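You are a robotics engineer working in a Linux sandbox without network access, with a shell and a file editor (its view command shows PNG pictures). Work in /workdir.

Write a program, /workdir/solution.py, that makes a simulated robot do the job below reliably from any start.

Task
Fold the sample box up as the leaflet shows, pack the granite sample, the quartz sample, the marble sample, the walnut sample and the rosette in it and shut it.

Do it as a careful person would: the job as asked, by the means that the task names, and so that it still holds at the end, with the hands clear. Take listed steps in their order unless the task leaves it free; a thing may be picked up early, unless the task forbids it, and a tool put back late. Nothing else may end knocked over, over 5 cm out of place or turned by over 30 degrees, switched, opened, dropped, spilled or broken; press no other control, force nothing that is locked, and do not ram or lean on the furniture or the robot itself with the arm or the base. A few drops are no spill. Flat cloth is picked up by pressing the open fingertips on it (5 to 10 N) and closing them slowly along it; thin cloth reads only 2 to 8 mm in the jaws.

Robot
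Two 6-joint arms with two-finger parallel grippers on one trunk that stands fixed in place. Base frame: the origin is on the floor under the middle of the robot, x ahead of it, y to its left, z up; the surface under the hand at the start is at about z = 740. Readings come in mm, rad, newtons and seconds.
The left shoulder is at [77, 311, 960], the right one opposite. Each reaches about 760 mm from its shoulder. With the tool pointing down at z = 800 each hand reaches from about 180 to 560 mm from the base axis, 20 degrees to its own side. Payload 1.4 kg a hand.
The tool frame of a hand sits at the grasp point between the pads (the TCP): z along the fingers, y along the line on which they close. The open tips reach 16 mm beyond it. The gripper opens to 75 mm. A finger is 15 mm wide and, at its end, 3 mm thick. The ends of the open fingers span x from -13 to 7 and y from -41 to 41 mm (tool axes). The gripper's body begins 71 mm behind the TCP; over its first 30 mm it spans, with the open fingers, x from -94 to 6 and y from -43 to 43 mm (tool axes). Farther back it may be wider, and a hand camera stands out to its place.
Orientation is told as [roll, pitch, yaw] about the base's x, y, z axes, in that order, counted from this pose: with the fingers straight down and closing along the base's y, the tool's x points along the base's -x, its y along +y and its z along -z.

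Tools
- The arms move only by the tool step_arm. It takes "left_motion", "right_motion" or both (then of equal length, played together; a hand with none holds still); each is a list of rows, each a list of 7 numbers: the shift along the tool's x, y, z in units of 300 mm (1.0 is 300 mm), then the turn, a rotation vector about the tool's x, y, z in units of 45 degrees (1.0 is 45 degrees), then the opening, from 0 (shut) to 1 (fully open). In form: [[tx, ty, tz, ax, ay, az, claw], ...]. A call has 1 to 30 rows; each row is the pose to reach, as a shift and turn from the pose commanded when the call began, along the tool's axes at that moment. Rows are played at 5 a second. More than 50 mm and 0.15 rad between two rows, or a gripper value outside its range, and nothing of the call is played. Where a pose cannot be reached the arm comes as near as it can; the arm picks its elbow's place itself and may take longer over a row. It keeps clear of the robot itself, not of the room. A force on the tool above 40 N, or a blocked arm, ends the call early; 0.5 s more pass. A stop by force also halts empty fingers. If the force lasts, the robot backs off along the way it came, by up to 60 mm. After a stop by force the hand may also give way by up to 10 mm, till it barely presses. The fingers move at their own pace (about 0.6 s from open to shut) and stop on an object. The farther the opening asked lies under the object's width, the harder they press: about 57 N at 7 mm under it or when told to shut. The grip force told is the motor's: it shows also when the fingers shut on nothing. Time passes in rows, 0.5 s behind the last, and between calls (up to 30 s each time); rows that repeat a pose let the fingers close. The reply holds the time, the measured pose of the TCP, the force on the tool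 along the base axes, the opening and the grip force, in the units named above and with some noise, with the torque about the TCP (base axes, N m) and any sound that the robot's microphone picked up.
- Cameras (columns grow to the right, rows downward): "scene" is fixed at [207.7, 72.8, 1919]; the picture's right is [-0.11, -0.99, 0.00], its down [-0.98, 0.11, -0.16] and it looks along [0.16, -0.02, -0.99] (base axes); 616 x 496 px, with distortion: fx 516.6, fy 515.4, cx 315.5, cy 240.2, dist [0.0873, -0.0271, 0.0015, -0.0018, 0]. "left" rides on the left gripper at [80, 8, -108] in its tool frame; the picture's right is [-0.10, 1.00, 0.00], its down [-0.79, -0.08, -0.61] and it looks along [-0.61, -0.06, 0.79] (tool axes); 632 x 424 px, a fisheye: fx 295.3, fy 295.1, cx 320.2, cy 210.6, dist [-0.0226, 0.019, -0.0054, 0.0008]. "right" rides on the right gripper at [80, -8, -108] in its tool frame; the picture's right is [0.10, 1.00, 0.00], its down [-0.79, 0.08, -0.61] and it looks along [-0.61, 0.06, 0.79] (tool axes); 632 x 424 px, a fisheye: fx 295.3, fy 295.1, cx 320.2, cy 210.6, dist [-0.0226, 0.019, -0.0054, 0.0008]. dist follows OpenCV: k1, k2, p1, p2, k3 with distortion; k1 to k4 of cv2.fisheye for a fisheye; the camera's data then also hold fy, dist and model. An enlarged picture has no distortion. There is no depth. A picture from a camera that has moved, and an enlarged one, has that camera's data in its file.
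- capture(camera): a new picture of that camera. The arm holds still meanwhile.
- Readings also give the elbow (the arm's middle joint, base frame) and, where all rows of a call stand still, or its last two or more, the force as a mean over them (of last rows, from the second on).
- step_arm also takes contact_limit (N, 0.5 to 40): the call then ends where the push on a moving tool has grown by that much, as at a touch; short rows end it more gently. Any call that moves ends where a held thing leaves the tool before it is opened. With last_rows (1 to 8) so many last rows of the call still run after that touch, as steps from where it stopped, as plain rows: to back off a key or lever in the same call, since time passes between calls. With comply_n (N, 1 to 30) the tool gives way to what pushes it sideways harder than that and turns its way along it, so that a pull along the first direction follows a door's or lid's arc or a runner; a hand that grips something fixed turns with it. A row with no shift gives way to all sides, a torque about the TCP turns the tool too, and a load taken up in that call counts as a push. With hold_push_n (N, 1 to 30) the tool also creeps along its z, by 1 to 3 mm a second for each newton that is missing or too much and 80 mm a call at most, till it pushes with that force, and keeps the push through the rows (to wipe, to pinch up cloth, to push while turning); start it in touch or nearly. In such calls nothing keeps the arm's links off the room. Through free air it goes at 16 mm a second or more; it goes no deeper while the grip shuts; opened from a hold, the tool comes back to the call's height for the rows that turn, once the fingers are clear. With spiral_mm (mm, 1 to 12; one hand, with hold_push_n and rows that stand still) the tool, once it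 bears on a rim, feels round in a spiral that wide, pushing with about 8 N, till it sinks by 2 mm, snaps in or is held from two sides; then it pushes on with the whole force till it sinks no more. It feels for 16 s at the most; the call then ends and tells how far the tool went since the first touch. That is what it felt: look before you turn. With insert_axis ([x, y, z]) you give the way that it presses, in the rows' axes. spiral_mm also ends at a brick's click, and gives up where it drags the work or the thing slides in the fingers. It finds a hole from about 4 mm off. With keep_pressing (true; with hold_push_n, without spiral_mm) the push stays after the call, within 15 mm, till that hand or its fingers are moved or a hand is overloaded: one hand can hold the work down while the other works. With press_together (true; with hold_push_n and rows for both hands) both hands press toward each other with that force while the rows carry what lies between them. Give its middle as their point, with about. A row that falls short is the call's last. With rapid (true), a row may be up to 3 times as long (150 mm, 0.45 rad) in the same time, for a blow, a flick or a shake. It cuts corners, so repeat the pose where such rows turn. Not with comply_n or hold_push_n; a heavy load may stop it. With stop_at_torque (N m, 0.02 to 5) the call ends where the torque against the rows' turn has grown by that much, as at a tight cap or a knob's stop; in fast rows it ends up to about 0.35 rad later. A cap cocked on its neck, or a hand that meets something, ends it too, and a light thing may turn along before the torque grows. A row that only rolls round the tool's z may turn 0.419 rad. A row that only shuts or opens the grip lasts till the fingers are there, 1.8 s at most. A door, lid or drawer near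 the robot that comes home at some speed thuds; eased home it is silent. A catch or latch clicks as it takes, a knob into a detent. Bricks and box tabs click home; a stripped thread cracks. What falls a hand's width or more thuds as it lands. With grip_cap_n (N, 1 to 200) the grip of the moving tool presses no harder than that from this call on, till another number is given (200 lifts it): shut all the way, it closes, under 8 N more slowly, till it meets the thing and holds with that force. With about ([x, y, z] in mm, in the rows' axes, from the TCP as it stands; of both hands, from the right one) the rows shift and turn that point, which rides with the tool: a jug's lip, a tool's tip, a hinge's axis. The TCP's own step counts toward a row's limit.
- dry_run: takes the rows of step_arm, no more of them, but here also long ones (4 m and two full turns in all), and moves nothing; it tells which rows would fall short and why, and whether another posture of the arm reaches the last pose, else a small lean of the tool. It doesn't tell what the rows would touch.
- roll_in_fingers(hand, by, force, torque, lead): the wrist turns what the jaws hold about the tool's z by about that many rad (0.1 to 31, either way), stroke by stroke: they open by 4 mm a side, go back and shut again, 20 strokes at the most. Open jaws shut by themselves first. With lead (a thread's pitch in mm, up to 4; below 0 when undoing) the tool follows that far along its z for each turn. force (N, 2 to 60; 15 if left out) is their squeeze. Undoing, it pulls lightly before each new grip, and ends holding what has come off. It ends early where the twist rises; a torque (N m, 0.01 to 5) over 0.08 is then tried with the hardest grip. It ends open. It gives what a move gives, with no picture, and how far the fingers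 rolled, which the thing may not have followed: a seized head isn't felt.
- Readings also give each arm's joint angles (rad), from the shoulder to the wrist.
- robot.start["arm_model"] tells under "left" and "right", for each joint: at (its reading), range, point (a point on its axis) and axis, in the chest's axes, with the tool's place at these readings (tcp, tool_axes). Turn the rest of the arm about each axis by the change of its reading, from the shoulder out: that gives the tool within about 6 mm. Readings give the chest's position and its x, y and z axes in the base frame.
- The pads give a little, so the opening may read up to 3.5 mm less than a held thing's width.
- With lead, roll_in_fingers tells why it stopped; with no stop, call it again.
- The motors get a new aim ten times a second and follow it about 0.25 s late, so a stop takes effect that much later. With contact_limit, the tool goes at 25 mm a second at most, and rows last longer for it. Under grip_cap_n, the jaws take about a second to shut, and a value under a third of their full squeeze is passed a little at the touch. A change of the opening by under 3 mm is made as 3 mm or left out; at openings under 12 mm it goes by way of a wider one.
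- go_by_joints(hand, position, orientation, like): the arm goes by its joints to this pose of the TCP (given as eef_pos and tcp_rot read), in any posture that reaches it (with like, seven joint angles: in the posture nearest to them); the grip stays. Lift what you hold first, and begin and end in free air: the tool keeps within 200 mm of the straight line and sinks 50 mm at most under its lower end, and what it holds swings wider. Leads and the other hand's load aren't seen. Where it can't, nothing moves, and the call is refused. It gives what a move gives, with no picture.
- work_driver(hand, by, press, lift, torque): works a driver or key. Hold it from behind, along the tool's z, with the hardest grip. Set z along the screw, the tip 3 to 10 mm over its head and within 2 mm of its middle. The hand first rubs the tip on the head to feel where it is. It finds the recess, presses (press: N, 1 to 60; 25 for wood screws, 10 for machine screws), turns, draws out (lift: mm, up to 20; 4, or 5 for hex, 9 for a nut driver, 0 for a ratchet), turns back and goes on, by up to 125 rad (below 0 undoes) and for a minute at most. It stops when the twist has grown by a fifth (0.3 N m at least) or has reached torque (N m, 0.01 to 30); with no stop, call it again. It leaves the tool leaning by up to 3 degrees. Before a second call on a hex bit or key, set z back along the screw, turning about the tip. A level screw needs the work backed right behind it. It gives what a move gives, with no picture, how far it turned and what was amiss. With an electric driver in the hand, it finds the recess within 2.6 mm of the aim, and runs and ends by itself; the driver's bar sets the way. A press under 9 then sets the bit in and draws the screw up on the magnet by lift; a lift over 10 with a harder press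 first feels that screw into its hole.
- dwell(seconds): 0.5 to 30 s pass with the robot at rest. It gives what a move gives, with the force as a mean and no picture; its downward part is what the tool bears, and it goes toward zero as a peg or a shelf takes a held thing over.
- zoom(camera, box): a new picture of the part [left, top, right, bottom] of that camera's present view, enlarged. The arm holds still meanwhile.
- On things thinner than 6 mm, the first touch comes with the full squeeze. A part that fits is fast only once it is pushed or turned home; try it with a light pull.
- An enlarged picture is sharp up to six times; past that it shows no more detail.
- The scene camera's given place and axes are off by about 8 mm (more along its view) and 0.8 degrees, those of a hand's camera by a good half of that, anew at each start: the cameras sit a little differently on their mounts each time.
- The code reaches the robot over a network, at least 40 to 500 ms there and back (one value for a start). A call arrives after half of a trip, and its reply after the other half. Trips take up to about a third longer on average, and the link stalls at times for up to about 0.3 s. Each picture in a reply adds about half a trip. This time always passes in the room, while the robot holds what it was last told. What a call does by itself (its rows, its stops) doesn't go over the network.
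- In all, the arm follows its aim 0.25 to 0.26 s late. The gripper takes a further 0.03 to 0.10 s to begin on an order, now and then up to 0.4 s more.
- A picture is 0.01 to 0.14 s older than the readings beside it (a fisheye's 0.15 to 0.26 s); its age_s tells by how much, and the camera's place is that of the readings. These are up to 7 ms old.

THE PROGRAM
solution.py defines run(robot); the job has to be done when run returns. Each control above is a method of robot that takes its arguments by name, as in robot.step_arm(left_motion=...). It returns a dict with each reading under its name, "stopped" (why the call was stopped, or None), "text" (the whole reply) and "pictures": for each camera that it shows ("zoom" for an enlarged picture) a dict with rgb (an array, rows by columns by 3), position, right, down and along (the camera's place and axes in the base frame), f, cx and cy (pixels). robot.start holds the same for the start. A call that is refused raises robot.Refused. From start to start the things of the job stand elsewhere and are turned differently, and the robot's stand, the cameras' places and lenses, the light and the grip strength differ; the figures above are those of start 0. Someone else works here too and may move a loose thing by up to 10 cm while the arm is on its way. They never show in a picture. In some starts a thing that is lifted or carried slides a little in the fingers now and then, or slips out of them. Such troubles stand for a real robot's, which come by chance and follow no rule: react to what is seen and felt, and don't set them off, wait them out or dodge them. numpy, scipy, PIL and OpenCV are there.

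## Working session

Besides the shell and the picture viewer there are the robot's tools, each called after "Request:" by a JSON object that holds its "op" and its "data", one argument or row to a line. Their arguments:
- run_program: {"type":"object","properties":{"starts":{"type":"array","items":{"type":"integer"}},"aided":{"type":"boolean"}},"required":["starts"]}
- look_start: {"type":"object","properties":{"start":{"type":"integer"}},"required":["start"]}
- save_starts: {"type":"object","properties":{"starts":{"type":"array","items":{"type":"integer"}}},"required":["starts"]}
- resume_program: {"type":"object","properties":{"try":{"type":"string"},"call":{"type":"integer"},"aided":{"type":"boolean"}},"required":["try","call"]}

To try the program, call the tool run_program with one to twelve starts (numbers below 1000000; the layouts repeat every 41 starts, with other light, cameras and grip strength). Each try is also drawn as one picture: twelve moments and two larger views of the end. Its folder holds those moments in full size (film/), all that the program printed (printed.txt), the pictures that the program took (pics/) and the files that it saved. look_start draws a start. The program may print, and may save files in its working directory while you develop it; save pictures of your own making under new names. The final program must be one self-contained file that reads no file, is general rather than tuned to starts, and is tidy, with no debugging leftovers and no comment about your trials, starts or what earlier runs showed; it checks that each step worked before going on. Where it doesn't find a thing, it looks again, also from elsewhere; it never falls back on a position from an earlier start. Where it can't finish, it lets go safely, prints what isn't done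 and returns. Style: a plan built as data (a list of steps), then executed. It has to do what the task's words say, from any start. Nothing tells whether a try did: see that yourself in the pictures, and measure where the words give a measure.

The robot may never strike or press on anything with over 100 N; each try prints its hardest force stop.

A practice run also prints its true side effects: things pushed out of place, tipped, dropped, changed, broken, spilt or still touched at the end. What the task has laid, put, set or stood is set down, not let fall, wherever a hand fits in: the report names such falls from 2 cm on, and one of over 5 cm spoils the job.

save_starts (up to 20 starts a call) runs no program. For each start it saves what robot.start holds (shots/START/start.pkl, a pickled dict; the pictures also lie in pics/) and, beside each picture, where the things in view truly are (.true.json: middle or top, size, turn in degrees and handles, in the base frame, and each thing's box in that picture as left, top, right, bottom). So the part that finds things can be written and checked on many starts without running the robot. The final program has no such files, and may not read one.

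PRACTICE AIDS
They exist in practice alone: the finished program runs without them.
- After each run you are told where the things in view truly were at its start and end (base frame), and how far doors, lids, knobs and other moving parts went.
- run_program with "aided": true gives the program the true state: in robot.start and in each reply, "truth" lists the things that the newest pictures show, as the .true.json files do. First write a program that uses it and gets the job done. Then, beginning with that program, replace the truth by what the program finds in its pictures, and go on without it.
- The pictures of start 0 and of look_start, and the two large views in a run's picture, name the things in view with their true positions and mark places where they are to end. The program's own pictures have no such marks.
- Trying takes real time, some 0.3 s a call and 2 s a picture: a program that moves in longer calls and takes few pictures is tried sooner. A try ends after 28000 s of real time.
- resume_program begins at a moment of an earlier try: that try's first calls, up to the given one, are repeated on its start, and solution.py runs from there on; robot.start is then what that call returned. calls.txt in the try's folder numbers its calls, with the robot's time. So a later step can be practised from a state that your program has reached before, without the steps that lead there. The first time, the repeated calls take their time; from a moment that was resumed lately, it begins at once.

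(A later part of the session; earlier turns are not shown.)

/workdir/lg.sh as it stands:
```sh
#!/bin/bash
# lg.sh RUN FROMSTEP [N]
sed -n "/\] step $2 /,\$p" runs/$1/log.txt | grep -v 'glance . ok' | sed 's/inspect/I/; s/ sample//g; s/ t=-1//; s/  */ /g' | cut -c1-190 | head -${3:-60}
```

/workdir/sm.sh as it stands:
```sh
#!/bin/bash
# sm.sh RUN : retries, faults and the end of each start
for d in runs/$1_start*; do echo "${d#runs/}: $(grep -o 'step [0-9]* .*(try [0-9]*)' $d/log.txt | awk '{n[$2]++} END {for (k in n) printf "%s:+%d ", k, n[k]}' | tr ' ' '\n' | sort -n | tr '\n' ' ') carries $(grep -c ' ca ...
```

Request:
{"op": "run_program", "data": {
  "starts": [46,74,51,53,54,55,56,57,58,62,63,67],
  "aided": true
}}

```text
start 46: the program ran to its end; ended at 1581 s after 630 calls; force stops 0; side effects: none; picture: runs/109_start46/film.png
truly, at the start (base frame, mm): sample box middle [390.0, -84.0, 741.0], turned -159.0 degrees; granite sample middle [388.0, 289.0, 750.0], turned -128.0 degrees; sample box inside top [390.0, -85.0, 743.0], turned -159.0 degrees; quartz sample middle [313.0, 206.0, 750.0], turned 4.0 degrees; marble sample middle [395.0, 395.0, 750.0], turned 118.0 degrees; walnut sample middle [420.0, 172.0, 749.0], turned 88.0 degrees; rosette middle [540.0, 123.0, 750.0], turned 7.0 degrees; sample box right front ear middle [238.0, -26.0, 741.0], turned to -0.0 degrees (shut 90.0, open 0.0); sample box right side middle [275.0, -126.0, 741.0], turned to 0.0 degrees (shut 90.0, open 0.0); sample box front wall middle [352.0, 17.0, 741.0], turned to -0.0 degrees (shut 90.0, open 0.0); sample box wall top middle [342.0, 44.0, 741.0], turned to -0.0 degrees (shut 90.0, open 0.0); sample box inner wall middle [332.0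, 70.0, 741.0], turned to -0.0 degrees (shut 90.0, open 0.0); sample box right back ear middle [313.0, -226.0, 741.0], turned to 0.0 degrees (shut 90.0, open 0.0); sample box back wall middle [427.0, -184.0, 741.0], turned to -0.0 degrees (shut 90.0, open 0.0); sample box left front ear middle [466.0, 60.0, 741.0], turned to -0.0 degrees (shut 90.0, open 0.0); sample box left side middle [504.0, -41.0, 741.0], turned to 0.0 degrees (shut 90.0, open 0.0)
truly, at the end (base frame, mm): sample box middle [381.0, -34.0, 741.0], turned -139.0 degrees; sample box inside top [382.0, -35.0, 743.0], turned -139.0 degrees; sample box right back ear middle [381.0, -138.0, 767.0], turned to 89.5 degrees (shut 90.0, open 0.0); sample box right lid wing middle [314.0, -97.0, 771.0], turned to 90.8 degrees (shut 90.0, open 0.0); sample box right side middle [308.0, -98.0, 767.0], turned to 89.5 degrees (shut 90.0, open 0.0)
truly, parts that move: sample box right front ear turns from 90 (shut) to 0 (open) degrees: -0 at the start, -0 to 109.9 on the way, 89.6 at the end; sample box right side turns from 90 (shut) to 0 (open) degrees: 0 at the start, 0 to 122.4 on the way, 89.5 at the end; sample box front wall turns from 90 (shut) to 0 (open) degrees: -0 at the start, -0.2 to 96.1 on the way, 89.6 at the end; sample box wall top turns from 90 (shut) to 0 (open) degrees: -0 at the start, -1.4 to 79.7 on the way, 78.7 at the end; sample box inner wall turns from 90 (shut) to 0 (open) degrees: -0 at the start, -0 to 124.3 on the way, 100.4 at the end; sample box right back ear turns from 90 (shut) to 0 (open) degrees: 0 at the start, 0 to 127.3 on the way, 89.5 at the end; sample box back wall turns from 90 (shut) to 0 (open) degrees: -0 at the start, -0.4 to 92.2 on the way, 88.2 at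 the end; sample box left front ear turns from 90 (shut) to 0 (open) degrees: -0 at the start, -0 to 109.2 on the way, 89.6 at the end
The box is folded, packed and shut.

start 74: the program ran to its end; ended at 1879 s after 777 calls; force stops 0; side effects: none; picture: runs/109_start74/film.png
truly, at the start (base frame, mm): sample box middle [523.0, 12.0, 741.0], turned 146.0 degrees; granite sample middle [451.0, 273.0, 750.0], turned 18.0 degrees; sample box inside top [522.0, 11.0, 743.0], turned 146.0 degrees; quartz sample middle [438.0, 355.0, 750.0], turned 179.0 degrees; marble sample middle [726.0, 218.0, 750.0], turned 54.0 degrees; walnut sample middle [565.0, 286.0, 749.0], turned -154.0 degrees; rosette middle [603.0, 382.0, 750.0], turned 34.0 degrees; sample box right back ear middle [362.0, -7.0, 741.0], turned to 0.0 degrees (shut 90.0, open 0.0); sample box right lid wing middle [311.0, -101.0, 741.0], turned to 0.0 degrees (shut 90.0, open 0.0); sample box right side middle [422.0, 81.0, 741.0], turned to 0.0 degrees (shut 90.0, open 0.0); sample box back wall middle [463.0, -76.0, 741.0], turned to -0.0 degrees (shut 90.0, open 0.0); sample box lid middle [405.0, -161.0, 741.0], turned to -0.0 degrees (shut 90.0, open 0.0); sample box lid flap middle [351.0, -241.0, 741.0], turned to 0.0 degrees (shut 90.0, open 0.0); sample box right front ear middle [482.0, 170.0, 741.0], turned to -0.0 degrees (shut 90.0, open 0.0); sample box left lid wing middle [496.0, -226.0, 741.0], turned to 0.0 degrees (shut 90.0, open 0.0); sample box left back ear middle [564.0, -145.0, 741.0], turned to 0.0 degrees (shut 90.0, open 0.0)
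truly, at the end (base frame, mm): sample box middle [453.0, 42.0, 741.0], turned -137.0 degrees; granite sample middle [516.0, 58.0, 753.0], turned -47.0 degrees; sample box inside top [454.0, 41.0, 743.0], turned -137.0 degrees; quartz sample middle [434.0, -23.0, 753.0], turned 133.0 degrees; marble sample middle [476.0, 18.0, 753.0], turned 134.0 degrees; walnut sample middle [463.0, 93.0, 752.0], turned 43.0 degrees; rosette middle [400.0, 36.0, 753.0], turned -47.0 degrees
truly, parts that move: sample box right back ear turns from 90 (shut) to 0 (open) degrees: 0 at the start, 0 to 126.6 on the way, 89.8 at the end; sample box right lid wing turns from 90 (shut) to 0 (open) degrees: 0 at the start, 0 to 161.7 on the way, 93.9 at the end; sample box right side turns from 90 (shut) to 0 (open) degrees: 0 at the start, 0 to 122.4 on the way, 89.5 at the end; sample box back wall turns from 90 (shut) to 0 (open) degrees: -0 at the start, -1.4 to 91.7 on the way, 90.3 at the end; sample box lid turns from 90 (shut) to 0 (open) degrees: -0 at the start, -1.5 to 92.2 on the way, 92.2 at the end; sample box lid flap turns from 90 (shut) to 0 (open) degrees: 0 at the start, 0 to 122.3 on the way, 88.1 at the end; sample box right front ear turns from 90 (shut) to 0 (open) degrees: -0 at the start, -0 to 110 on the way, 89.6 at the end; sample box left lid wing turns from 90 (shut) to 0 (open) degrees: 0 at the start, 0 to 167 on the way, 97.9 at the end
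The box is folded, packed and shut.

start 51: the program ran to its end; ended at 1692 s after 677 calls; force stops 0; side effects: none; picture: runs/109_start51/film.png
truly, at the start (base frame, mm): sample box middle [458.0, -196.0, 741.0], turned -171.0 degrees; granite sample middle [448.0, 100.0, 750.0], turned 168.0 degrees; sample box inside top [458.0, -198.0, 743.0], turned -171.0 degrees; quartz sample middle [544.0, 121.0, 750.0], turned 15.0 degrees; marble sample middle [716.0, 65.0, 750.0], turned 147.0 degrees; walnut sample middle [404.0, 193.0, 749.0], turned 140.0 degrees; rosette middle [623.0, 212.0, 750.0], turned 109.0 degrees; sample box right front ear middle [321.0, -108.0, 741.0], turned to -0.0 degrees (shut 90.0, open 0.0); sample box right side middle [337.0, -215.0, 741.0], turned to 0.0 degrees (shut 90.0, open 0.0); sample box front wall middle [442.0, -90.0, 741.0], turned to -0.0 degrees (shut 90.0, open 0.0); sample box wall top middle [437.0, -62.0, 741.0], turned to -0.0 degrees (shut 90.0, open 0.0); sample box inner wall middle [433.0, -34.0, 741.0], turned to -0.0 degrees (shut 90.0, open 0.0); sample box right back ear middle [353.0, -320.0, 741.0], turned to 0.0 degrees (shut 90.0, open 0.0); sample box back wall middle [474.0, -302.0, 741.0], turned to -0.0 degrees (shut 90.0, open 0.0); sample box left front ear middle [562.0, -71.0, 741.0], turned to -0.0 degrees (shut 90.0, open 0.0); sample box left side middle [579.0, -178.0, 741.0], turned to 0.0 degrees (shut 90.0, open 0.0)
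truly, at the end (base frame, mm): sample box middle [430.0, -33.0, 741.0], turned -142.0 degrees; sample box inside top [431.0, -34.0, 743.0], turned -142.0 degrees; marble sample middle [716.0, 65.0, 750.0], turned 147.0 degrees; sample box right back ear middle [425.0, -137.0, 767.0], turned to 89.6 degrees (shut 90.0, open 0.0); sample box right side middle [354.0, -93.0, 767.0], turned to 89.5 degrees (shut 90.0, open 0.0); sample box right lid wing middle [360.0, -92.0, 769.0], turned to 91.3 degrees (shut 90.0, open 0.0)
truly, parts that move: sample box right front ear turns from 90 (shut) to 0 (open) degrees: -0 at the start, -0 to 107.3 on the way, 89.6 at the end; sample box right side turns from 90 (shut) to 0 (open) degrees: 0 at the start, 0 to 122.1 on the way, 89.5 at the end; sample box front wall turns from 90 (shut) to 0 (open) degrees: -0 at the start, -0.1 to 94.9 on the way, 89.6 at the end; sample box wall top turns from 90 (shut) to 0 (open) degrees: -0 at the start, -1.4 to 79.9 on the way, 79.3 at the end; sample box inner wall turns from 90 (shut) to 0 (open) degrees: -0 at the start, -0 to 123.7 on the way, 99.8 at the end; sample box right back ear turns from 90 (shut) to 0 (open) degrees: 0 at the start, 0 to 126.9 on the way, 89.6 at the end; sample box back wall turns from 90 (shut) to 0 (open) degrees: -0 at the start, -0.5 to 90.5 on the way, 89.4 at the end; sample box left front ear turns from 90 (shut) to 0 (open) degrees: -0 at the start, -0 to 110.9 on the way, 89.6 at the end
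Not done: pack the marble sample.

start 53: the program ran to its end; ended at 1584 s after 657 calls; force stops 0; side effects: none; picture: runs/109_start53/film.png
truly, at the start (base frame, mm): sample box middle [370.0, -249.0, 741.0], turned 164.0 degrees; granite sample middle [266.0, 6.0, 750.0], turned 5.0 degrees; sample box inside top [369.0, -250.0, 743.0], turned 164.0 degrees; quartz sample middle [569.0, 26.0, 750.0], turned 160.0 degrees; marble sample middle [482.0, 54.0, 750.0], turned 22.0 degrees; walnut sample middle [337.0, 224.0, 749.0], turned -16.0 degrees; rosette middle [469.0, 168.0, 750.0], turned -139.0 degrees; sample box right front ear middle [283.0, -111.0, 741.0], turned to -0.0 degrees (shut 90.0, open 0.0); sample box front wall middle [400.0, -146.0, 741.0], turned to -0.0 degrees (shut 90.0, open 0.0); sample box wall top middle [408.0, -118.0, 741.0], turned to -0.0 degrees (shut 90.0, open 0.0); sample box right side middle [252.0, -214.0, 741.0], turned to 0.0 degrees (shut 90.0, open 0.0); sample box inner wall middle [416.0, -91.0, 741.0], turned to -0.0 degrees (shut 90.0, open 0.0); sample box right back ear middle [223.0, -317.0, 741.0], turned to 0.0 degrees (shut 90.0, open 0.0); sample box left front ear middle [517.0, -180.0, 741.0], turned to -0.0 degrees (shut 90.0, open 0.0); sample box back wall middle [340.0, -352.0, 741.0], turned to -0.0 degrees (shut 90.0, open 0.0); sample box left side middle [487.0, -283.0, 741.0], turned to 0.0 degrees (shut 90.0, open 0.0)
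truly, at the end (base frame, mm): sample box middle [386.0, -69.0, 741.0], turned -136.0 degrees; sample box right back ear middle [391.0, -172.0, 767.0], turned to 89.4 degrees (shut 90.0, open 0.0); sample box right lid wing middle [323.0, -134.0, 773.0], turned to 93.2 degrees (shut 90.0, open 0.0); sample box right side middle [316.0, -135.0, 767.0], turned to 89.5 degrees (shut 90.0, open 0.0); sample box back wall middle [443.0, -129.0, 767.0], turned to 87.5 degrees (shut 90.0, open 0.0)
truly, parts that move: sample box right front ear turns from 90 (shut) to 0 (open) degrees: -0 at the start, -0 to 110.5 on the way, 89.6 at the end; sample box front wall turns from 90 (shut) to 0 (open) degrees: -0 at the start, -0.1 to 91.8 on the way, 89.6 at the end; sample box wall top turns from 90 (shut) to 0 (open) degrees: -0 at the start, -1.3 to 79.6 on the way, 78.4 at the end; sample box right side turns from 90 (shut) to 0 (open) degrees: 0 at the start, 0 to 122.2 on the way, 89.5 at the end; sample box inner wall turns from 90 (shut) to 0 (open) degrees: -0 at the start, -0 to 123 on the way, 100.7 at the end; sample box right back ear turns from 90 (shut) to 0 (open) degrees: 0 at the start, 0 to 127 on the way, 89.4 at the end; sample box left front ear turns from 90 (shut) to 0 (open) degrees: -0 at the start, -0 to 109.6 on the way, 89.6 at the end; sample box back wall turns from 90 (shut) to 0 (open) degrees: -0 at the start, -0.4 to 90.9 on the way, 87.5 at the end
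The box is folded, packed and shut.

start 54: the program ran to its end; ended at 1770 s after 724 calls; force stops 0; side effects: none; picture: runs/109_start54/film.png
truly, at the start (base frame, mm): sample box middle [484.0, -233.0, 741.0], turned 170.0 degrees; granite sample middle [312.0, 161.0, 750.0], turned -137.0 degrees; sample box inside top [484.0, -235.0, 743.0], turned 170.0 degrees; quartz sample middle [567.0, 74.0, 750.0], turned 114.0 degrees; marble sample middle [448.0, 254.0, 750.0], turned -96.0 degrees; walnut sample middle [415.0, 69.0, 749.0], turned -77.0 degrees; rosette middle [670.0, 82.0, 750.0], turned 95.0 degrees; sample box right side middle [364.0, -212.0, 741.0], turned to 0.0 degrees (shut 90.0, open 0.0); sample box right front ear middle [383.0, -106.0, 741.0], turned to -0.0 degrees (shut 90.0, open 0.0); sample box right back ear middle [345.0, -317.0, 741.0], turned to 0.0 degrees (shut 90.0, open 0.0); sample box front wall middle [503.0, -127.0, 741.0], turned to -0.0 degrees (shut 90.0, open 0.0); sample box wall top middle [508.0, -99.0, 741.0], turned to -0.0 degrees (shut 90.0, open 0.0); sample box inner wall middle [513.0, -71.0, 741.0], turned to -0.0 degrees (shut 90.0, open 0.0); sample box back wall middle [465.0, -339.0, 741.0], turned to -0.0 degrees (shut 90.0, open 0.0); sample box right lid wing middle [337.0, -423.0, 741.0], turned to 0.0 degrees (shut 90.0, open 0.0); sample box lid middle [447.0, -439.0, 741.0], turned to 0.0 degrees (shut 90.0, open 0.0)
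truly, at the end (base frame, mm): sample box inside top [400.0, -74.0, 743.0], turned -133.0 degrees; sample box right back ear middle [410.0, -176.0, 767.0], turned to 89.5 degrees (shut 90.0, open 0.0); sample box right side middle [333.0, -144.0, 767.0], turned to 89.5 degrees (shut 90.0, open 0.0); sample box right lid wing middle [339.0, -142.0, 770.0], turned to 93.9 degrees (shut 90.0, open 0.0)
truly, parts that move: sample box right side turns from 90 (shut) to 0 (open) degrees: 0 at the start, 0 to 122.2 on the way, 89.5 at the end; sample box right front ear turns from 90 (shut) to 0 (open) degrees: -0 at the start, -0 to 109.1 on the way, 89.6 at the end; sample box right back ear turns from 90 (shut) to 0 (open) degrees: 0 at the start, 0 to 126.6 on the way, 89.5 at the end; sample box front wall turns from 90 (shut) to 0 (open) degrees: -0 at the start, -0.7 to 91.4 on the way, 89.7 at the end; sample box wall top turns from 90 (shut) to 0 (open) degrees: -0 at the start, -2.5 to 79.6 on the way, 73.3 at the end; sample box inner wall turns from 90 (shut) to 0 (open) degrees: -0 at the start, -0 to 124.3 on the way, 105.5 at the end; sample box back wall turns from 90 (shut) to 0 (open) degrees: -0 at the start, -0.3 to 90.6 on the way, 89.2 at the end; sample box right lid wing turns from 90 (shut) to 0 (open) degrees: 0 at the start, 0 to 161.3 on the way, 93.9 at the end
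The box is folded, packed and shut.

start 55: the program ran to its end; ended at 1655 s after 604 calls; force stops 0; side effects: none; picture: runs/109_start55/film.png
truly, at the start (base frame, mm): sample box middle [462.0, -242.0, 741.0], turned -165.0 degrees; granite sample middle [484.0, 175.0, 750.0], turned -1.0 degrees; sample box inside top [463.0, -243.0, 743.0], turned -165.0 degrees; quartz sample middle [669.0, 110.0, 750.0], turned 99.0 degrees; marble sample middle [427.0, 59.0, 750.0], turned -57.0 degrees; walnut sample middle [355.0, 182.0, 749.0], turned -67.0 degrees; rosette middle [574.0, 154.0, 750.0], turned 173.0 degrees; sample box right front ear middle [316.0, -170.0, 741.0], turned to -0.0 degrees (shut 90.0, open 0.0); sample box wall top middle [426.0, -110.0, 741.0], turned to -0.0 degrees (shut 90.0, open 0.0); sample box inner wall middle [419.0, -83.0, 741.0], turned to -0.0 degrees (shut 90.0, open 0.0); sample box front wall middle [434.0, -138.0, 741.0], turned to -0.0 degrees (shut 90.0, open 0.0); sample box right side middle [344.0, -274.0, 741.0], turned to 0.0 degrees (shut 90.0, open 0.0); sample box left front ear middle [551.0, -106.0, 741.0], turned to -0.0 degrees (shut 90.0, open 0.0); sample box right back ear middle [373.0, -377.0, 741.0], turned to 0.0 degrees (shut 90.0, open 0.0); sample box back wall middle [490.0, -345.0, 741.0], turned to -0.0 degrees (shut 90.0, open 0.0); sample box left side middle [580.0, -209.0, 741.0], turned to 0.0 degrees (shut 90.0, open 0.0)
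truly, at the end (base frame, mm): sample box middle [423.0, -174.0, 741.0], turned -154.0 degrees; granite sample middle [484.0, 175.0, 750.0], turned -1.0 degrees; sample box inside top [424.0, -176.0, 743.0], turned -154.0 degrees; quartz sample middle [669.0, 110.0, 750.0], turned 99.0 degrees; marble sample middle [427.0, 59.0, 750.0], turned -57.0 degrees; walnut sample middle [355.0, 182.0, 749.0], turned -67.0 degrees; rosette middle [574.0, 154.0, 750.0], turned 173.0 degrees; sample box right lid wing middle [419.0, -374.0, 833.0], turned to 91.8 degrees (shut 90.0, open 0.0); sample box right back ear middle [388.0, -287.0, 776.0], turned to 74.1 degrees (shut 90.0, open 0.0); sample box lid flap middle [530.0, -393.0, 878.0], turned to 71.1 degrees (shut 90.0, open 0.0); sample box right side middle [327.0, -221.0, 765.0], turned to 67.1 degrees (shut 90.0, open 0.0); sample box lid middle [505.0, -342.0, 815.0], turned to -1.3 degrees (shut 90.0, open 0.0); sample box back wall middle [468.0, -266.0, 756.0], turned to 35.7 degrees (shut 90.0, open 0.0); sample box right front ear middle [309.0, -128.0, 775.0], turned to 64.0 degrees (shut 90.0, open 0.0); sample box left lid wing middle [582.0, -295.0, 833.0], turned to 94.7 degrees (shut 90.0, open 0.0); sample box left back ear middle [534.0, -216.0, 776.0], turned to 73.5 degrees (shut 90.0, open 0.0)
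truly, parts that move: sample box right front ear turns from 90 (shut) to 0 (open) degrees: -0 at the start, -0 to 110.1 on the way, 64 at the end; sample box wall top turns from 90 (shut) to 0 (open) degrees: -0 at the start, -0.6 to 11.1 on the way, 2.3 at the end; sample box inner wall turns from 90 (shut) to 0 (open) degrees: -0 at the start, -0 to 111.5 on the way, 64.7 at the end; sample box front wall turns from 90 (shut) to 0 (open) degrees: -0 at the start, -0.1 to 97.8 on the way, 42.1 at the end; sample box right side turns from 90 (shut) to 0 (open) degrees: 0 at the start, 0 to 123.1 on the way, 67.1 at the end; sample box left front ear turns from 90 (shut) to 0 (open) degrees: -0 at the start, -0 to 111.1 on the way, 64 at the end; sample box right back ear turns from 90 (shut) to 0 (open) degrees: 0 at the start, 0 to 127.7 on the way, 74.1 at the end; sample box back wall turns from 90 (shut) to 0 (open) degrees: -0 at the start, -0.3 to 91.5 on the way, 35.7 at the end
Not done: roll the inner wall in; pack the granite sample; pack the quartz sample; pack the marble sample; pack the walnut sample; pack the rosette; shut the lid.

start 56: the program ran to its end; ended at 1887 s after 783 calls; force stops 0; side effects: none; picture: runs/109_start56/film.png
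truly, at the start (base frame, mm): sample box middle [429.0, -228.0, 741.0], turned -169.0 degrees; granite sample middle [458.0, 93.0, 750.0], turned -88.0 degrees; sample box inside top [429.0, -229.0, 743.0], turned -169.0 degrees; quartz sample middle [350.0, 123.0, 750.0], turned 89.0 degrees; marble sample middle [255.0, 24.0, 750.0], turned 25.0 degrees; walnut sample middle [245.0, -66.0, 749.0], turned 45.0 degrees; rosette middle [364.0, 26.0, 750.0], turned 40.0 degrees; sample box right side middle [309.0, -251.0, 741.0], turned to 0.0 degrees (shut 90.0, open 0.0); sample box right front ear middle [289.0, -145.0, 741.0], turned to -0.0 degrees (shut 90.0, open 0.0); sample box front wall middle [409.0, -122.0, 741.0], turned to -0.0 degrees (shut 90.0, open 0.0); sample box right back ear middle [329.0, -356.0, 741.0], turned to 0.0 degrees (shut 90.0, open 0.0); sample box wall top middle [403.0, -94.0, 741.0], turned to -0.0 degrees (shut 90.0, open 0.0); sample box inner wall middle [398.0, -66.0, 741.0], turned to -0.0 degrees (shut 90.0, open 0.0); sample box back wall middle [449.0, -333.0, 741.0], turned to -0.0 degrees (shut 90.0, open 0.0); sample box left side middle [549.0, -205.0, 741.0], turned to 0.0 degrees (shut 90.0, open 0.0); sample box left front ear middle [529.0, -99.0, 741.0], turned to -0.0 degrees (shut 90.0, open 0.0)
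truly, at the end (base frame, mm): sample box middle [393.0, -138.0, 741.0], turned -165.0 degrees; granite sample middle [454.0, -158.0, 753.0], turned -166.0 degrees; sample box inside top [393.0, -139.0, 743.0], turned -165.0 degrees; quartz sample middle [350.0, -183.0, 753.0], turned -164.0 degrees; marble sample middle [403.0, -170.0, 753.0], turned -74.0 degrees; walnut sample middle [424.0, -97.0, 752.0], turned 16.0 degrees; rosette middle [342.0, -122.0, 753.0], turned 16.0 degrees; sample box right back ear middle [348.0, -232.0, 767.0], turned to 89.4 degrees (shut 90.0, open 0.0); sample box right lid wing middle [308.0, -165.0, 773.0], turned to 97.5 degrees (shut 90.0, open 0.0); sample box back wall middle [415.0, -217.0, 767.0], turned to 87.5 degrees (shut 90.0, open 0.0); sample box right side middle [300.0, -163.0, 767.0], turned to 89.6 degrees (shut 90.0, open 0.0); sample box lid middle [395.0, -145.0, 792.0], turned to 92.6 degrees (shut 90.0, open 0.0); sample box left back ear middle [479.0, -195.0, 767.0], turned to 89.4 degrees (shut 90.0, open 0.0)
truly, parts that move: sample box right side turns from 90 (shut) to 0 (open) degrees: 0 at the start, 0 to 121.3 on the way, 89.6 at the end; sample box right front ear turns from 90 (shut) to 0 (open) degrees: -0 at the start, -0 to 109 on the way, 89.6 at the end; sample box front wall turns from 90 (shut) to 0 (open) degrees: -0 at the start, -0.2 to 94.4 on the way, 89.5 at the end; sample box right back ear turns from 90 (shut) to 0 (open) degrees: 0 at the start, 0 to 126.3 on the way, 89.4 at the end; sample box wall top turns from 90 (shut) to 0 (open) degrees: -0 at the start, -1.4 to 80.3 on the way, 79.5 at the end; sample box inner wall turns from 90 (shut) to 0 (open) degrees: -0 at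 the start, -0 to 124.5 on the way, 99.5 at the end; sample box back wall turns from 90 (shut) to 0 (open) degrees: -0 at the start, -0.7 to 92 on the way, 87.5 at the end; sample box left side turns from 90 (shut) to 0 (open) degrees: 0 at the start, 0 to 121.2 on the way, 89.6 at the end
The box is folded, packed and shut.

start 57: the program ran to its end; ended at 1891 s after 712 calls; force stops 0; side effects: none; picture: runs/109_start57/film.png
truly, at the start (base frame, mm): sample box middle [364.0, -126.0, 741.0], turned 155.0 degrees; granite sample middle [389.0, 233.0, 750.0], turned 155.0 degrees; sample box inside top [363.0, -127.0, 743.0], turned 155.0 degrees; quartz sample middle [323.0, 143.0, 750.0], turned 86.0 degrees; marble sample middle [588.0, 98.0, 750.0], turned -112.0 degrees; walnut sample middle [539.0, 207.0, 749.0], turned -125.0 degrees; rosette middle [559.0, 359.0, 750.0], turned 47.0 degrees; sample box right side middle [253.0, -75.0, 741.0], turned to 0.0 degrees (shut 90.0, open 0.0); sample box right front ear middle [298.0, 23.0, 741.0], turned to -0.0 degrees (shut 90.0, open 0.0); sample box right back ear middle [209.0, -172.0, 741.0], turned to 0.0 degrees (shut 90.0, open 0.0); sample box front wall middle [409.0, -28.0, 741.0], turned to -0.0 degrees (shut 90.0, open 0.0); sample box back wall middle [319.0, -223.0, 741.0], turned to -0.0 degrees (shut 90.0, open 0.0); sample box wall top middle [421.0, -2.0, 741.0], turned to -0.0 degrees (shut 90.0, open 0.0); sample box inner wall middle [433.0, 24.0, 741.0], turned to -0.0 degrees (shut 90.0, open 0.0); sample box right lid wing middle [174.0, -273.0, 741.0], turned to 0.0 degrees (shut 90.0, open 0.0); sample box left side middle [475.0, -177.0, 741.0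], turned to 0.0 degrees (shut 90.0, open 0.0)
truly, at the end (base frame, mm): sample box middle [397.0, 49.0, 741.0], turned -160.0 degrees; granite sample middle [462.0, 35.0, 753.0], turned 110.0 degrees; sample box inside top [397.0, 47.0, 743.0], turned -160.0 degrees; quartz sample middle [353.0, -4.0, 753.0], turned 20.0 degrees; marble sample middle [408.0, 13.0, 753.0], turned -160.0 degrees; walnut sample middle [428.0, 91.0, 752.0], turned -161.0 degrees; rosette middle [349.0, 58.0, 753.0], turned 19.0 degrees; sample box wall top middle [370.0, 123.0, 793.0], turned to 78.7 degrees (shut 90.0, open 0.0); sample box front wall middle [369.0, 126.0, 767.0], turned to 89.6 degrees (shut 90.0, open 0.0); sample box inner wall middle [372.0, 119.0, 769.0], turned to 100.4 degrees (shut 90.0, open 0.0); sample box lid flap middle [373.0, 115.0, 771.0], turned to 87.3 degrees (shut 90.0, open 0.0)
truly, parts that move: sample box right side turns from 90 (shut) to 0 (open) degrees: 0 at the start, 0 to 116.6 on the way, 89.5 at the end; sample box right front ear turns from 90 (shut) to 0 (open) degrees: -0 at the start, -0 to 109.9 on the way, 89.6 at the end; sample box right back ear turns from 90 (shut) to 0 (open) degrees: 0 at the start, 0 to 126.5 on the way, 89.4 at the end; sample box front wall turns from 90 (shut) to 0 (open) degrees: -0 at the start, -0.5 to 96 on the way, 89.6 at the end; sample box back wall turns from 90 (shut) to 0 (open) degrees: -0 at the start, -0.2 to 91.7 on the way, 87.5 at the end; sample box wall top turns from 90 (shut) to 0 (open) degrees: -0 at the start, -1.6 to 80 on the way, 78.7 at the end; sample box inner wall turns from 90 (shut) to 0 (open) degrees: -0 at the start, -0 to 123.6 on the way, 100.4 at the end;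 sample box right lid wing turns from 90 (shut) to 0 (open) degrees: 0 at the start, 0 to 154.6 on the way, 90.3 at the end
The box is folded, packed and shut.

start 58: the program ran to its end; ended at 1898 s after 687 calls; force stops 0; side effects: none; picture: runs/109_start58/film.png
truly, at the start (base frame, mm): sample box middle [512.0, -198.0, 741.0], turned 165.0 degrees; granite sample middle [663.0, 127.0, 750.0], turned 103.0 degrees; sample box inside top [511.0, -200.0, 743.0], turned 165.0 degrees; quartz sample middle [392.0, 66.0, 750.0], turned 74.0 degrees; marble sample middle [531.0, 42.0, 750.0], turned 15.0 degrees; walnut sample middle [472.0, 189.0, 749.0], turned -102.0 degrees; rosette middle [561.0, 147.0, 750.0], turned 7.0 degrees; sample box right side middle [394.0, -166.0, 741.0], turned to 0.0 degrees (shut 90.0, open 0.0); sample box right back ear middle [366.0, -269.0, 741.0], turned to 0.0 degrees (shut 90.0, open 0.0); sample box right front ear middle [422.0, -62.0, 741.0], turned to -0.0 degrees (shut 90.0, open 0.0); sample box right lid wing middle [348.0, -373.0, 741.0], turned to 0.0 degrees (shut 90.0, open 0.0); sample box back wall middle [483.0, -301.0, 741.0], turned to -0.0 degrees (shut 90.0, open 0.0); sample box front wall middle [540.0, -94.0, 741.0], turned to -0.0 degrees (shut 90.0, open 0.0); sample box wall top middle [548.0, -67.0, 741.0], turned to -0.0 degrees (shut 90.0, open 0.0); sample box inner wall middle [555.0, -39.0, 741.0], turned to -0.0 degrees (shut 90.0, open 0.0); sample box lid middle [456.0, -400.0, 741.0], turned to 0.0 degrees (shut 90.0, open 0.0)
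truly, at the end (base frame, mm): sample box middle [422.0, -49.0, 741.0], turned -139.0 degrees; granite sample middle [491.0, -42.0, 753.0], turned -141.0 degrees; sample box inside top [423.0, -50.0, 743.0], turned -139.0 degrees; quartz sample middle [402.0, -114.0, 753.0], turned -140.0 degrees; marble sample middle [444.0, -77.0, 753.0], turned 130.0 degrees; walnut sample middle [433.0, -1.0, 752.0], turned 41.0 degrees; rosette middle [373.0, -56.0, 753.0], turned 41.0 degrees; sample box right back ear middle [422.0, -153.0, 767.0], turned to 89.4 degrees (shut 90.0, open 0.0); sample box right side middle [349.0, -112.0, 767.0], turned to 89.5 degrees (shut 90.0, open 0.0); sample box right lid wing middle [357.0, -110.0, 772.0], turned to 96.5 degrees (shut 90.0, open 0.0)
truly, parts that move: sample box right side turns from 90 (shut) to 0 (open) degrees: 0 at the start, 0 to 123.1 on the way, 89.5 at the end; sample box right back ear turns from 90 (shut) to 0 (open) degrees: 0 at the start, 0 to 127.1 on the way, 89.4 at the end; sample box right front ear turns from 90 (shut) to 0 (open) degrees: -0 at the start, -0 to 109.3 on the way, 89.6 at the end; sample box right lid wing turns from 90 (shut) to 0 (open) degrees: 0 at the start, 0 to 163.2 on the way, 96.5 at the end; sample box back wall turns from 90 (shut) to 0 (open) degrees: -0 at the start, -1 to 90.6 on the way, 87.6 at the end; sample box front wall turns from 90 (shut) to 0 (open) degrees: -0 at the start, -0.4 to 97 on the way, 89.6 at the end; sample box wall top turns from 90 (shut) to 0 (open) degrees: -0 at the start, -1.3 to 79.9 on the way, 79.1 at the end; sample box inner wall turns from 90 (shut) to 0 (open) degrees: -0 at the start, -0 to 122.8 on the way, 99.9 at the end
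The box is folded, packed and shut.

start 62: the program ran to its end; ended at 1698 s after 794 calls; force stops 0; side effects: none; picture: runs/109_start62/film.png
truly, at the start (base frame, mm): sample box middle [506.0, -126.0, 741.0], turned 174.0 degrees; granite sample middle [416.0, 259.0, 750.0], turned -62.0 degrees; sample box inside top [506.0, -128.0, 743.0], turned 174.0 degrees; quartz sample middle [549.0, 312.0, 750.0], turned 38.0 degrees; marble sample middle [624.0, 165.0, 750.0], turned -69.0 degrees; walnut sample middle [313.0, 196.0, 749.0], turned -38.0 degrees; rosette middle [413.0, 140.0, 750.0], turned 50.0 degrees; sample box right side middle [385.0, -114.0, 741.0], turned to 0.0 degrees (shut 90.0, open 0.0); sample box right front ear middle [396.0, -7.0, 741.0], turned to -0.0 degrees (shut 90.0, open 0.0); sample box right back ear middle [374.0, -220.0, 741.0], turned to 0.0 degrees (shut 90.0, open 0.0); sample box right lid wing middle [374.0, -326.0, 741.0], turned to 0.0 degrees (shut 90.0, open 0.0); sample box front wall middle [517.0, -20.0, 741.0], turned to -0.0 degrees (shut 90.0, open 0.0); sample box inner wall middle [523.0, 37.0, 741.0], turned to -0.0 degrees (shut 90.0, open 0.0); sample box back wall middle [496.0, -233.0, 741.0], turned to -0.0 degrees (shut 90.0, open 0.0); sample box wall top middle [520.0, 9.0, 741.0], turned to -0.0 degrees (shut 90.0, open 0.0); sample box lid middle [485.0, -334.0, 741.0], turned to 0.0 degrees (shut 90.0, open 0.0)
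truly, at the end (base frame, mm): sample box middle [361.0, -52.0, 741.0], turned -135.0 degrees; sample box inside top [362.0, -53.0, 743.0], turned -135.0 degrees; sample box right side middle [292.0, -120.0, 767.0], turned to 89.6 degrees (shut 90.0, open 0.0); sample box right lid wing middle [300.0, -118.0, 770.0], turned to 95.5 degrees (shut 90.0, open 0.0); sample box back wall middle [419.0, -110.0, 767.0], turned to 87.7 degrees (shut 90.0, open 0.0)
truly, parts that move: sample box right side turns from 90 (shut) to 0 (open) degrees: 0 at the start, 0 to 122.1 on the way, 89.6 at the end; sample box right front ear turns from 90 (shut) to 0 (open) degrees: -0 at the start, -0 to 111.8 on the way, 89.6 at the end; sample box right back ear turns from 90 (shut) to 0 (open) degrees: 0 at the start, 0 to 126.5 on the way, 89.4 at the end; sample box right lid wing turns from 90 (shut) to 0 (open) degrees: 0 at the start, 0 to 162.5 on the way, 95.5 at the end; sample box front wall turns from 90 (shut) to 0 (open) degrees: -0 at the start, -0.1 to 97.6 on the way, 89.6 at the end; sample box inner wall turns from 90 (shut) to 0 (open) degrees: -0 at the start, -0 to 124.3 on the way, 100.1 at the end; sample box back wall turns from 90 (shut) to 0 (open) degrees: -0 at the start, -0.7 to 91.3 on the way, 87.7 at the end; sample box wall top turns from 90 (shut) to 0 (open) degrees: -0 at the start, -0.8 to 80.5 on the way, 78.9 at the end
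The box is folded, packed and shut.

start 63: the program ran to its end; ended at 2083 s after 869 calls; force stops 0; side effects: none; picture: runs/109_start63/film.png
truly, at the start (base frame, mm): sample box middle [447.0, -230.0, 741.0], turned 170.0 degrees; granite sample middle [326.0, -39.0, 750.0], turned -5.0 degrees; sample box inside top [447.0, -232.0, 743.0], turned 170.0 degrees; quartz sample middle [385.0, 37.0, 750.0], turned -175.0 degrees; marble sample middle [582.0, 33.0, 750.0], turned -68.0 degrees; walnut sample middle [504.0, 60.0, 749.0], turned -87.0 degrees; rosette middle [423.0, 146.0, 750.0], turned 35.0 degrees; sample box right side middle [327.0, -208.0, 741.0], turned to 0.0 degrees (shut 90.0, open 0.0); sample box right back ear middle [308.0, -313.0, 741.0], turned to 0.0 degrees (shut 90.0, open 0.0); sample box right front ear middle [346.0, -102.0, 741.0], turned to -0.0 degrees (shut 90.0, open 0.0); sample box back wall middle [428.0, -336.0, 741.0], turned to -0.0 degrees (shut 90.0, open 0.0); sample box front wall middle [466.0, -124.0, 741.0], turned to -0.0 degrees (shut 90.0, open 0.0); sample box wall top middle [471.0, -96.0, 741.0], turned to -0.0 degrees (shut 90.0, open 0.0); sample box right lid wing middle [299.0, -419.0, 741.0], turned to 0.0 degrees (shut 90.0, open 0.0); sample box inner wall middle [477.0, -68.0, 741.0], turned to -0.0 degrees (shut 90.0, open 0.0); sample box lid middle [410.0, -436.0, 741.0], turned to 0.0 degrees (shut 90.0, open 0.0)
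truly, at the end (base frame, mm): sample box inside top [383.0, -80.0, 743.0], turned -136.0 degrees; sample box right back ear middle [387.0, -182.0, 767.0], turned to 89.5 degrees (shut 90.0, open 0.0); sample box right side middle [312.0, -146.0, 767.0], turned to 89.5 degrees (shut 90.0, open 0.0); sample box right lid wing middle [319.0, -143.0, 770.0], turned to 96.1 degrees (shut 90.0, open 0.0); sample box back wall middle [439.0, -137.0, 767.0], turned to 89.2 degrees (shut 90.0, open 0.0)
truly, parts that move: sample box right side turns from 90 (shut) to 0 (open) degrees: 0 at the start, 0 to 122.1 on the way, 89.5 at the end; sample box right back ear turns from 90 (shut) to 0 (open) degrees: 0 at the start, 0 to 127.1 on the way, 89.5 at the end; sample box right front ear turns from 90 (shut) to 0 (open) degrees: -0 at the start, -0 to 112 on the way, 89.6 at the end; sample box back wall turns from 90 (shut) to 0 (open) degrees: -0 at the start, -0.4 to 90.3 on the way, 89.2 at the end; sample box front wall turns from 90 (shut) to 0 (open) degrees: -0 at the start, -0.1 to 95 on the way, 89.5 at the end; sample box wall top turns from 90 (shut) to 0 (open) degrees: -0 at the start, -1.4 to 80.1 on the way, 79.6 at the end; sample box right lid wing turns from 90 (shut) to 0 (open) degrees: 0 at the start, 0 to 163.7 on the way, 96.1 at the end; sample box inner wall turns from 90 (shut) to 0 (open) degrees: -0 at the start, -0 to 124 on the way, 99.5 at the end
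The box is folded, packed and shut.

start 67: the program ran to its end; ended at 1897 s after 844 calls; force stops 7, the hardest at 59 N; side effects: none; picture: runs/109_start67/film.png
truly, at the start (base frame, mm): sample box middle [293.0, 23.0, 741.0], turned 171.0 degrees; granite sample middle [268.0, 344.0, 750.0], turned 118.0 degrees; sample box inside top [293.0, 21.0, 743.0], turned 171.0 degrees; quartz sample middle [435.0, 282.0, 750.0], turned 124.0 degrees; marble sample middle [286.0, 257.0, 750.0], turned -134.0 degrees; walnut sample middle [375.0, 373.0, 749.0], turned -84.0 degrees; rosette middle [577.0, 145.0, 750.0], turned 22.0 degrees; sample box back wall middle [276.0, -83.0, 741.0], turned to -0.0 degrees (shut 90.0, open 0.0); sample box right side middle [173.0, 42.0, 741.0], turned to 0.0 degrees (shut 90.0, open 0.0); sample box right back ear middle [156.0, -63.0, 741.0], turned to 0.0 degrees (shut 90.0, open 0.0); sample box left side middle [414.0, 4.0, 741.0], turned to 0.0 degrees (shut 90.0, open 0.0); sample box front wall middle [310.0, 129.0, 741.0], turned to -0.0 degrees (shut 90.0, open 0.0); sample box left back ear middle [397.0, -102.0, 741.0], turned to 0.0 degrees (shut 90.0, open 0.0); sample box wall top middle [315.0, 157.0, 741.0], turned to -0.0 degrees (shut 90.0, open 0.0); sample box lid middle [260.0, -184.0, 741.0], turned to -0.0 degrees (shut 90.0, open 0.0); sample box right front ear middle [190.0, 148.0, 741.0], turned to -0.0 degrees (shut 90.0, open 0.0)
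truly, at the end (base frame, mm): sample box middle [381.0, 103.0, 741.0], turned -42.0 degrees; granite sample middle [362.0, 170.0, 753.0], turned 138.0 degrees; sample box inside top [382.0, 104.0, 743.0], turned -42.0 degrees; quartz sample middle [447.0, 91.0, 753.0], turned -42.0 degrees; marble sample middle [404.0, 129.0, 753.0], turned 48.0 degrees; walnut sample middle [333.0, 104.0, 752.0], turned 138.0 degrees; rosette middle [398.0, 57.0, 753.0], turned 50.0 degrees; sample box left lid wing middle [453.0, 320.0, 775.0], turned to 93.0 degrees (shut 90.0, open 0.0); sample box left back ear middle [388.0, 217.0, 767.0], turned to 65.3 degrees (shut 90.0, open 0.0); sample box left side middle [309.0, 167.0, 767.0], turned to 89.3 degrees (shut 90.0, open 0.0); sample box lid flap middle [574.0, 319.0, 785.0], turned to 69.7 degrees (shut 90.0, open 0.0); sample box lid middle [520.0, 258.0, 755.0], turned to 1.4 degrees (shut 90.0, open 0.0); sample box back wall middle [453.0, 183.0, 744.0], turned to 5.3 degrees (shut 90.0, open 0.0); sample box leaflet middle [581.0, -239.0, 873.0], turned -70.0 degrees
truly, parts that move: sample box back wall turns from 90 (shut) to 0 (open) degrees: -0 at the start, -0.8 to 90.4 on the way, 5.3 at the end; sample box right side turns from 90 (shut) to 0 (open) degrees: 0 at the start, 0 to 121.8 on the way, 88.8 at the end; sample box right back ear turns from 90 (shut) to 0 (open) degrees: 0 at the start, 0 to 125.5 on the way, 69.2 at the end; sample box left side turns from 90 (shut) to 0 (open) degrees: 0 at the start, 0 to 123.2 on the way, 89.3 at the end; sample box front wall turns from 90 (shut) to 0 (open) degrees: -0 at the start, -0.2 to 99.3 on the way, 89.6 at the end; sample box left back ear turns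 from 90 (shut) to 0 (open) degrees: 0 at the start, 0 to 126.9 on the way, 65.3 at the end; sample box wall top turns from 90 (shut) to 0 (open) degrees: -0 at the start, -1.1 to 79.6 on the way, 76.6 at the end; sample box lid turns from 90 (shut) to 0 (open) degrees: -0 at the start, -2.2 to 4.2 on the way, 1.4 at the end
Not done: shut the lid.
```

```bash
cd /workdir; ./sm.sh 109; ./lg.sh 109_start51 26 40 | cut -c1-150; ./lg.sh 109_start55 20 60 | cut -c1-170
```

```text
109_start46: 0:+1 2:+1 6:+1 8:+1 11:+1 14:+1 21:+1  carries 11 stops 0 lost 0 |  -3,-1/0.4 BW=86 LID=94(93) FLAP=74(86!) LW=101(93!)
109_start51: 0:+1 2:+1 6:+1 8:+1 11:+1 14:+1 21:+1 24:+2 26:+11  carries 12 stops 1 lost 0 |  -2,-0/0.6 BW=90 LID=93(93) FLAP=71(87!) RBE=82(90!)
109_start53: 0:+1 2:+1 6:+2 8:+1 11:+1 12:+1 14:+1 25:+2  carries 10 stops 4 lost 0 |  -0,-0/-0.5 BW=88 LID=92(92) FLAP=90(87) LBE=81(89!)
109_start54: 0:+1 2:+1 6:+2 8:+1 9:+1 11:+1 14:+1 21:+1 28:+1  carries 10 stops 2 lost 0 |  -0,0/0.1 WT=79(73!) IW=100(106!) BW=89(89) LID=93(93) FLAP=88(87) RBE
109_start55: 0:+1 2:+3 6:+1 8:+1 11:+1 14:+1 23:+3  carries 9 stops 2 lost 0 |  -0,1/0.0 FW=37(42!) WT=32(2!) IW=41(65!)
109_start56: 0:+1 2:+3 6:+1 8:+1 10:+1 11:+3 14:+1 15:+2 21:+1 24:+1 27:+1  carries 15 stops 3 lost 0 |  -0,-2/0.4 BW=87 LID=93(93) FLAP=80(87!)
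109_start57: 0:+1 2:+1 6:+2 8:+1 11:+1 13:+1 14:+1 25:+3 26:+1 29:+1  carries 8 stops 0 lost 0 |  -1,-1/-1.0 BW=89 LID=91(92) FLAP=57(87!) RBE=84(89!) RW=76(90!)
109_start58: 0:+1 2:+1 6:+1 8:+1 10:+1 11:+1 14:+1 24:+3  carries 14 stops 0 lost 0 |  1,-3/0.0 BW=88 LID=92(93) FLAP=88(87)
109_start62: 0:+3 2:+1 6:+1 8:+1 10:+1 11:+1 14:+2 26:+1  carries 11 stops 0 lost 0 |  -0,-1/-0.5 BW=88 LID=94(94) FLAP=71(86!) RBE=84(89!)
109_start63: 0:+1 2:+1 6:+1 8:+1 10:+1 11:+6 14:+1 21:+1 23:+1 26:+3  carries 15 stops 6 lost 0 |  2,-1/0.4 BW=89 LID=90(93) FLAP=66(87!) LBE=84(90!)
109_start67: 0:+3 2:+2 6:+1 8:+1 11:+1 14:+1 21:+1 28:+2 29:+4  carries 13 stops 8 lost 0 |  -4,2/-0.1 BW=4 LID=2 FLAP=68
109_start74: 0:+3 2:+2 6:+2 8:+1 11:+1 12:+1 13:+1 14:+1 21:+1 24:+1 26:+4 27:+1  carries 13 stops 3 lost 0 |  0,3/0.4 BW=93 LID=87(92!) FLAP=74(88!) RBE=83(90!)
[577 cpu=381] step 26 pack the marble
 slide marble () False
 slide marble () False
 slide marble () False
 #579 spot wal [-2.9 0. ] err [-5.6 0.6] [404.0, 193.0, 749.0]
 #582 spot wal [-1.1 -2.2] err [-8.4 0.4] [469.0, 327.0, 749.0]
 slide walnut (np.float64(312.0097370938672),) True
[582 cpu=383] step 26 pack the marble (try 2)
 slide marble () False
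 slide marble () False
 slide marble () False
 slide marble (np.float64(183.06142956576252),) False
 #584 spot ros [-4.5 0.4] err [-10.9 3.7] [623.0, 212.0, 750.0]
 #587 spot ros [4. 0.7] err [-10.2 3.1] [567.0, 306.0, 750.0]
 slide rosette (np.float64(332.582803264002),) True
[587 cpu=385] step 26 pack the marble (try 3)
 slide marble () False
 slide marble () False
 slide marble () False
 slide marble (np.float64(183.06142956576252),) False
 #589 spot wal [-0.7 2.9] err [-9.1 3.3] [469.0, 327.0, 749.0]
 #592 spot wal [ 0.9 -4.1] err [-10.1 -0.4] [412.0, 373.0, 749.0]
 slide walnut (np.float64(445.4994862459849),) True
[592 cpu=387] step 26 pack the marble (try 4)
 slide marble () False
 slide marble () False
 slide marble () False
 slide marble (np.float64(183.06142956576252),) False
 slide walnut (np.float64(490.8969195423837),) False
 #594 spot ros [-0.4 0.9] err [-10.5 4. ] [567.0, 306.0, 750.0]
 #597 spot ros [ 2.5 -2.4] err [-10.2 1.6] [527.0, 368.0, 750.0]
 slide rosette (np.float64(426.66969948848475),) True
[597 cpu=389] step 26 pack the marble (try 5)
 slide marble () False
 slide marble () False
 slide marble () False
 slide marble (np.float64(183.06142956576252),) False
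 slide walnut (np.float64(490.8969195423837),) False
 slide rosette (np.float64(487.4213237874672),) False
[597 cpu=391] step 26 pack the marble (try 6)
[385 cpu=203] step 20 lift the back wall
 begin r Heave(sign=1,came=-1,tilt=0,slan=98,rest=91,back=0,lid=-0) Hold(pres=18)
 #401 I x1 box [ 322. -149. -103.] err 1,-0/0.4 BW=31(32)
[401 cpu=207] step 21 fold the back wall up
 begin r Shove(end=1,rest=31,behi=0,lean=50,came=-90) Hold(pres=28)
 #418 I x1 box [ 323. -148. -103.] err -0,0/-0.6 BW=41(41)
[418 cpu=210] step 22 fold the front wall up
 carry r Pinch 64 [ 323. -148. -103.] -> [ 353. -113. -13.]
 #426 I x1 box [ 353. -114. -12.] err -2,1/0.2
 begin r Raise(side=-1,tilt=0,star=0,rest=66) Hold(pres=18)
 #441 I x1 box [ 354. -116. -12.] err -0,-1/0.2 FW=37(36) IW=50(52)
[441 cpu=234] step 23 roll the inner wall in
 carry r Pinch 63 [ 354. -116. -12.] -> [ 444. -186. -162.]
 #449 I x1 box [ 437. -194. -161.] err 0,-0/-0.4
 begin l Roll(side=-1,alon=-42,tilt=-12,rest=35) Hold(pres=27)
 <463 step_arm ['l'] 4 rows: stopped in row 4 (left hand): the arm was blocked (hand on s | >
 <495 step_arm ['r'] 7 rows: None | right hand out of reach, approached as far as the arm can: row 5 (row >
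 <497 step_arm ['r'] 2 rows: None | right hand out of reach, approached as far as the arm can: row 1 (row >
 #499 I x4 box [ 449. -232. -166.] err 1,2/-0.4 FW=50(51) WT=11(2!) IW=55(62!)
[499 cpu=293] step 23 roll the inner wall in (try 2)
 carry r Pinch 62 [ 449. -232. -166.] -> [ 419. -162. -151.]
 #508 I x1 box [ 419. -163. -150.] err -0,-1/-0.1 WT=10(2!) IW=56(62!)
 begin l Roll(side=-1,alon=-58,tilt=12,rest=47) Hold(pres=27)
 #536 I x3 box [ 422. -164. -151.] err -1,1/-0.5 FW=47(54!) WT=30(1!) IW=41(63!)
[536 cpu=318] step 23 roll the inner wall in (try 3)
 begin l Roll(side=-1,alon=-58,tilt=12,rest=47) Hold(pres=27)
 <559 step_arm ['r'] 7 rows: None | right hand out of reach, approached as far as the arm can: row 5 (row >
 <561 step_arm ['r'] 2 rows: None | right hand out of reach, approached as far as the arm can: row 1 (row >
 #569 I x3 box [ 421. -161. -151.] err -2,-2/-0.7 FW=41(43) WT=20(2!) IW=49(65!)
[569 cpu=328] step 23 roll the inner wall in (try 4)
 begin l Roll(side=-1,alon=-58,tilt=12,rest=41) Hold(pres=27)
 <584 step_arm ['l'] 4 rows: stopped in row 4 (left hand): the arm was blocked (hand on s | >
 #600 I x3 box [ 427. -179. -154.] err -0,1/0.0 FW=37(42!) WT=32(2!) IW=41(65!)
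 let go
[604 t=1655 cpu=341] END
```

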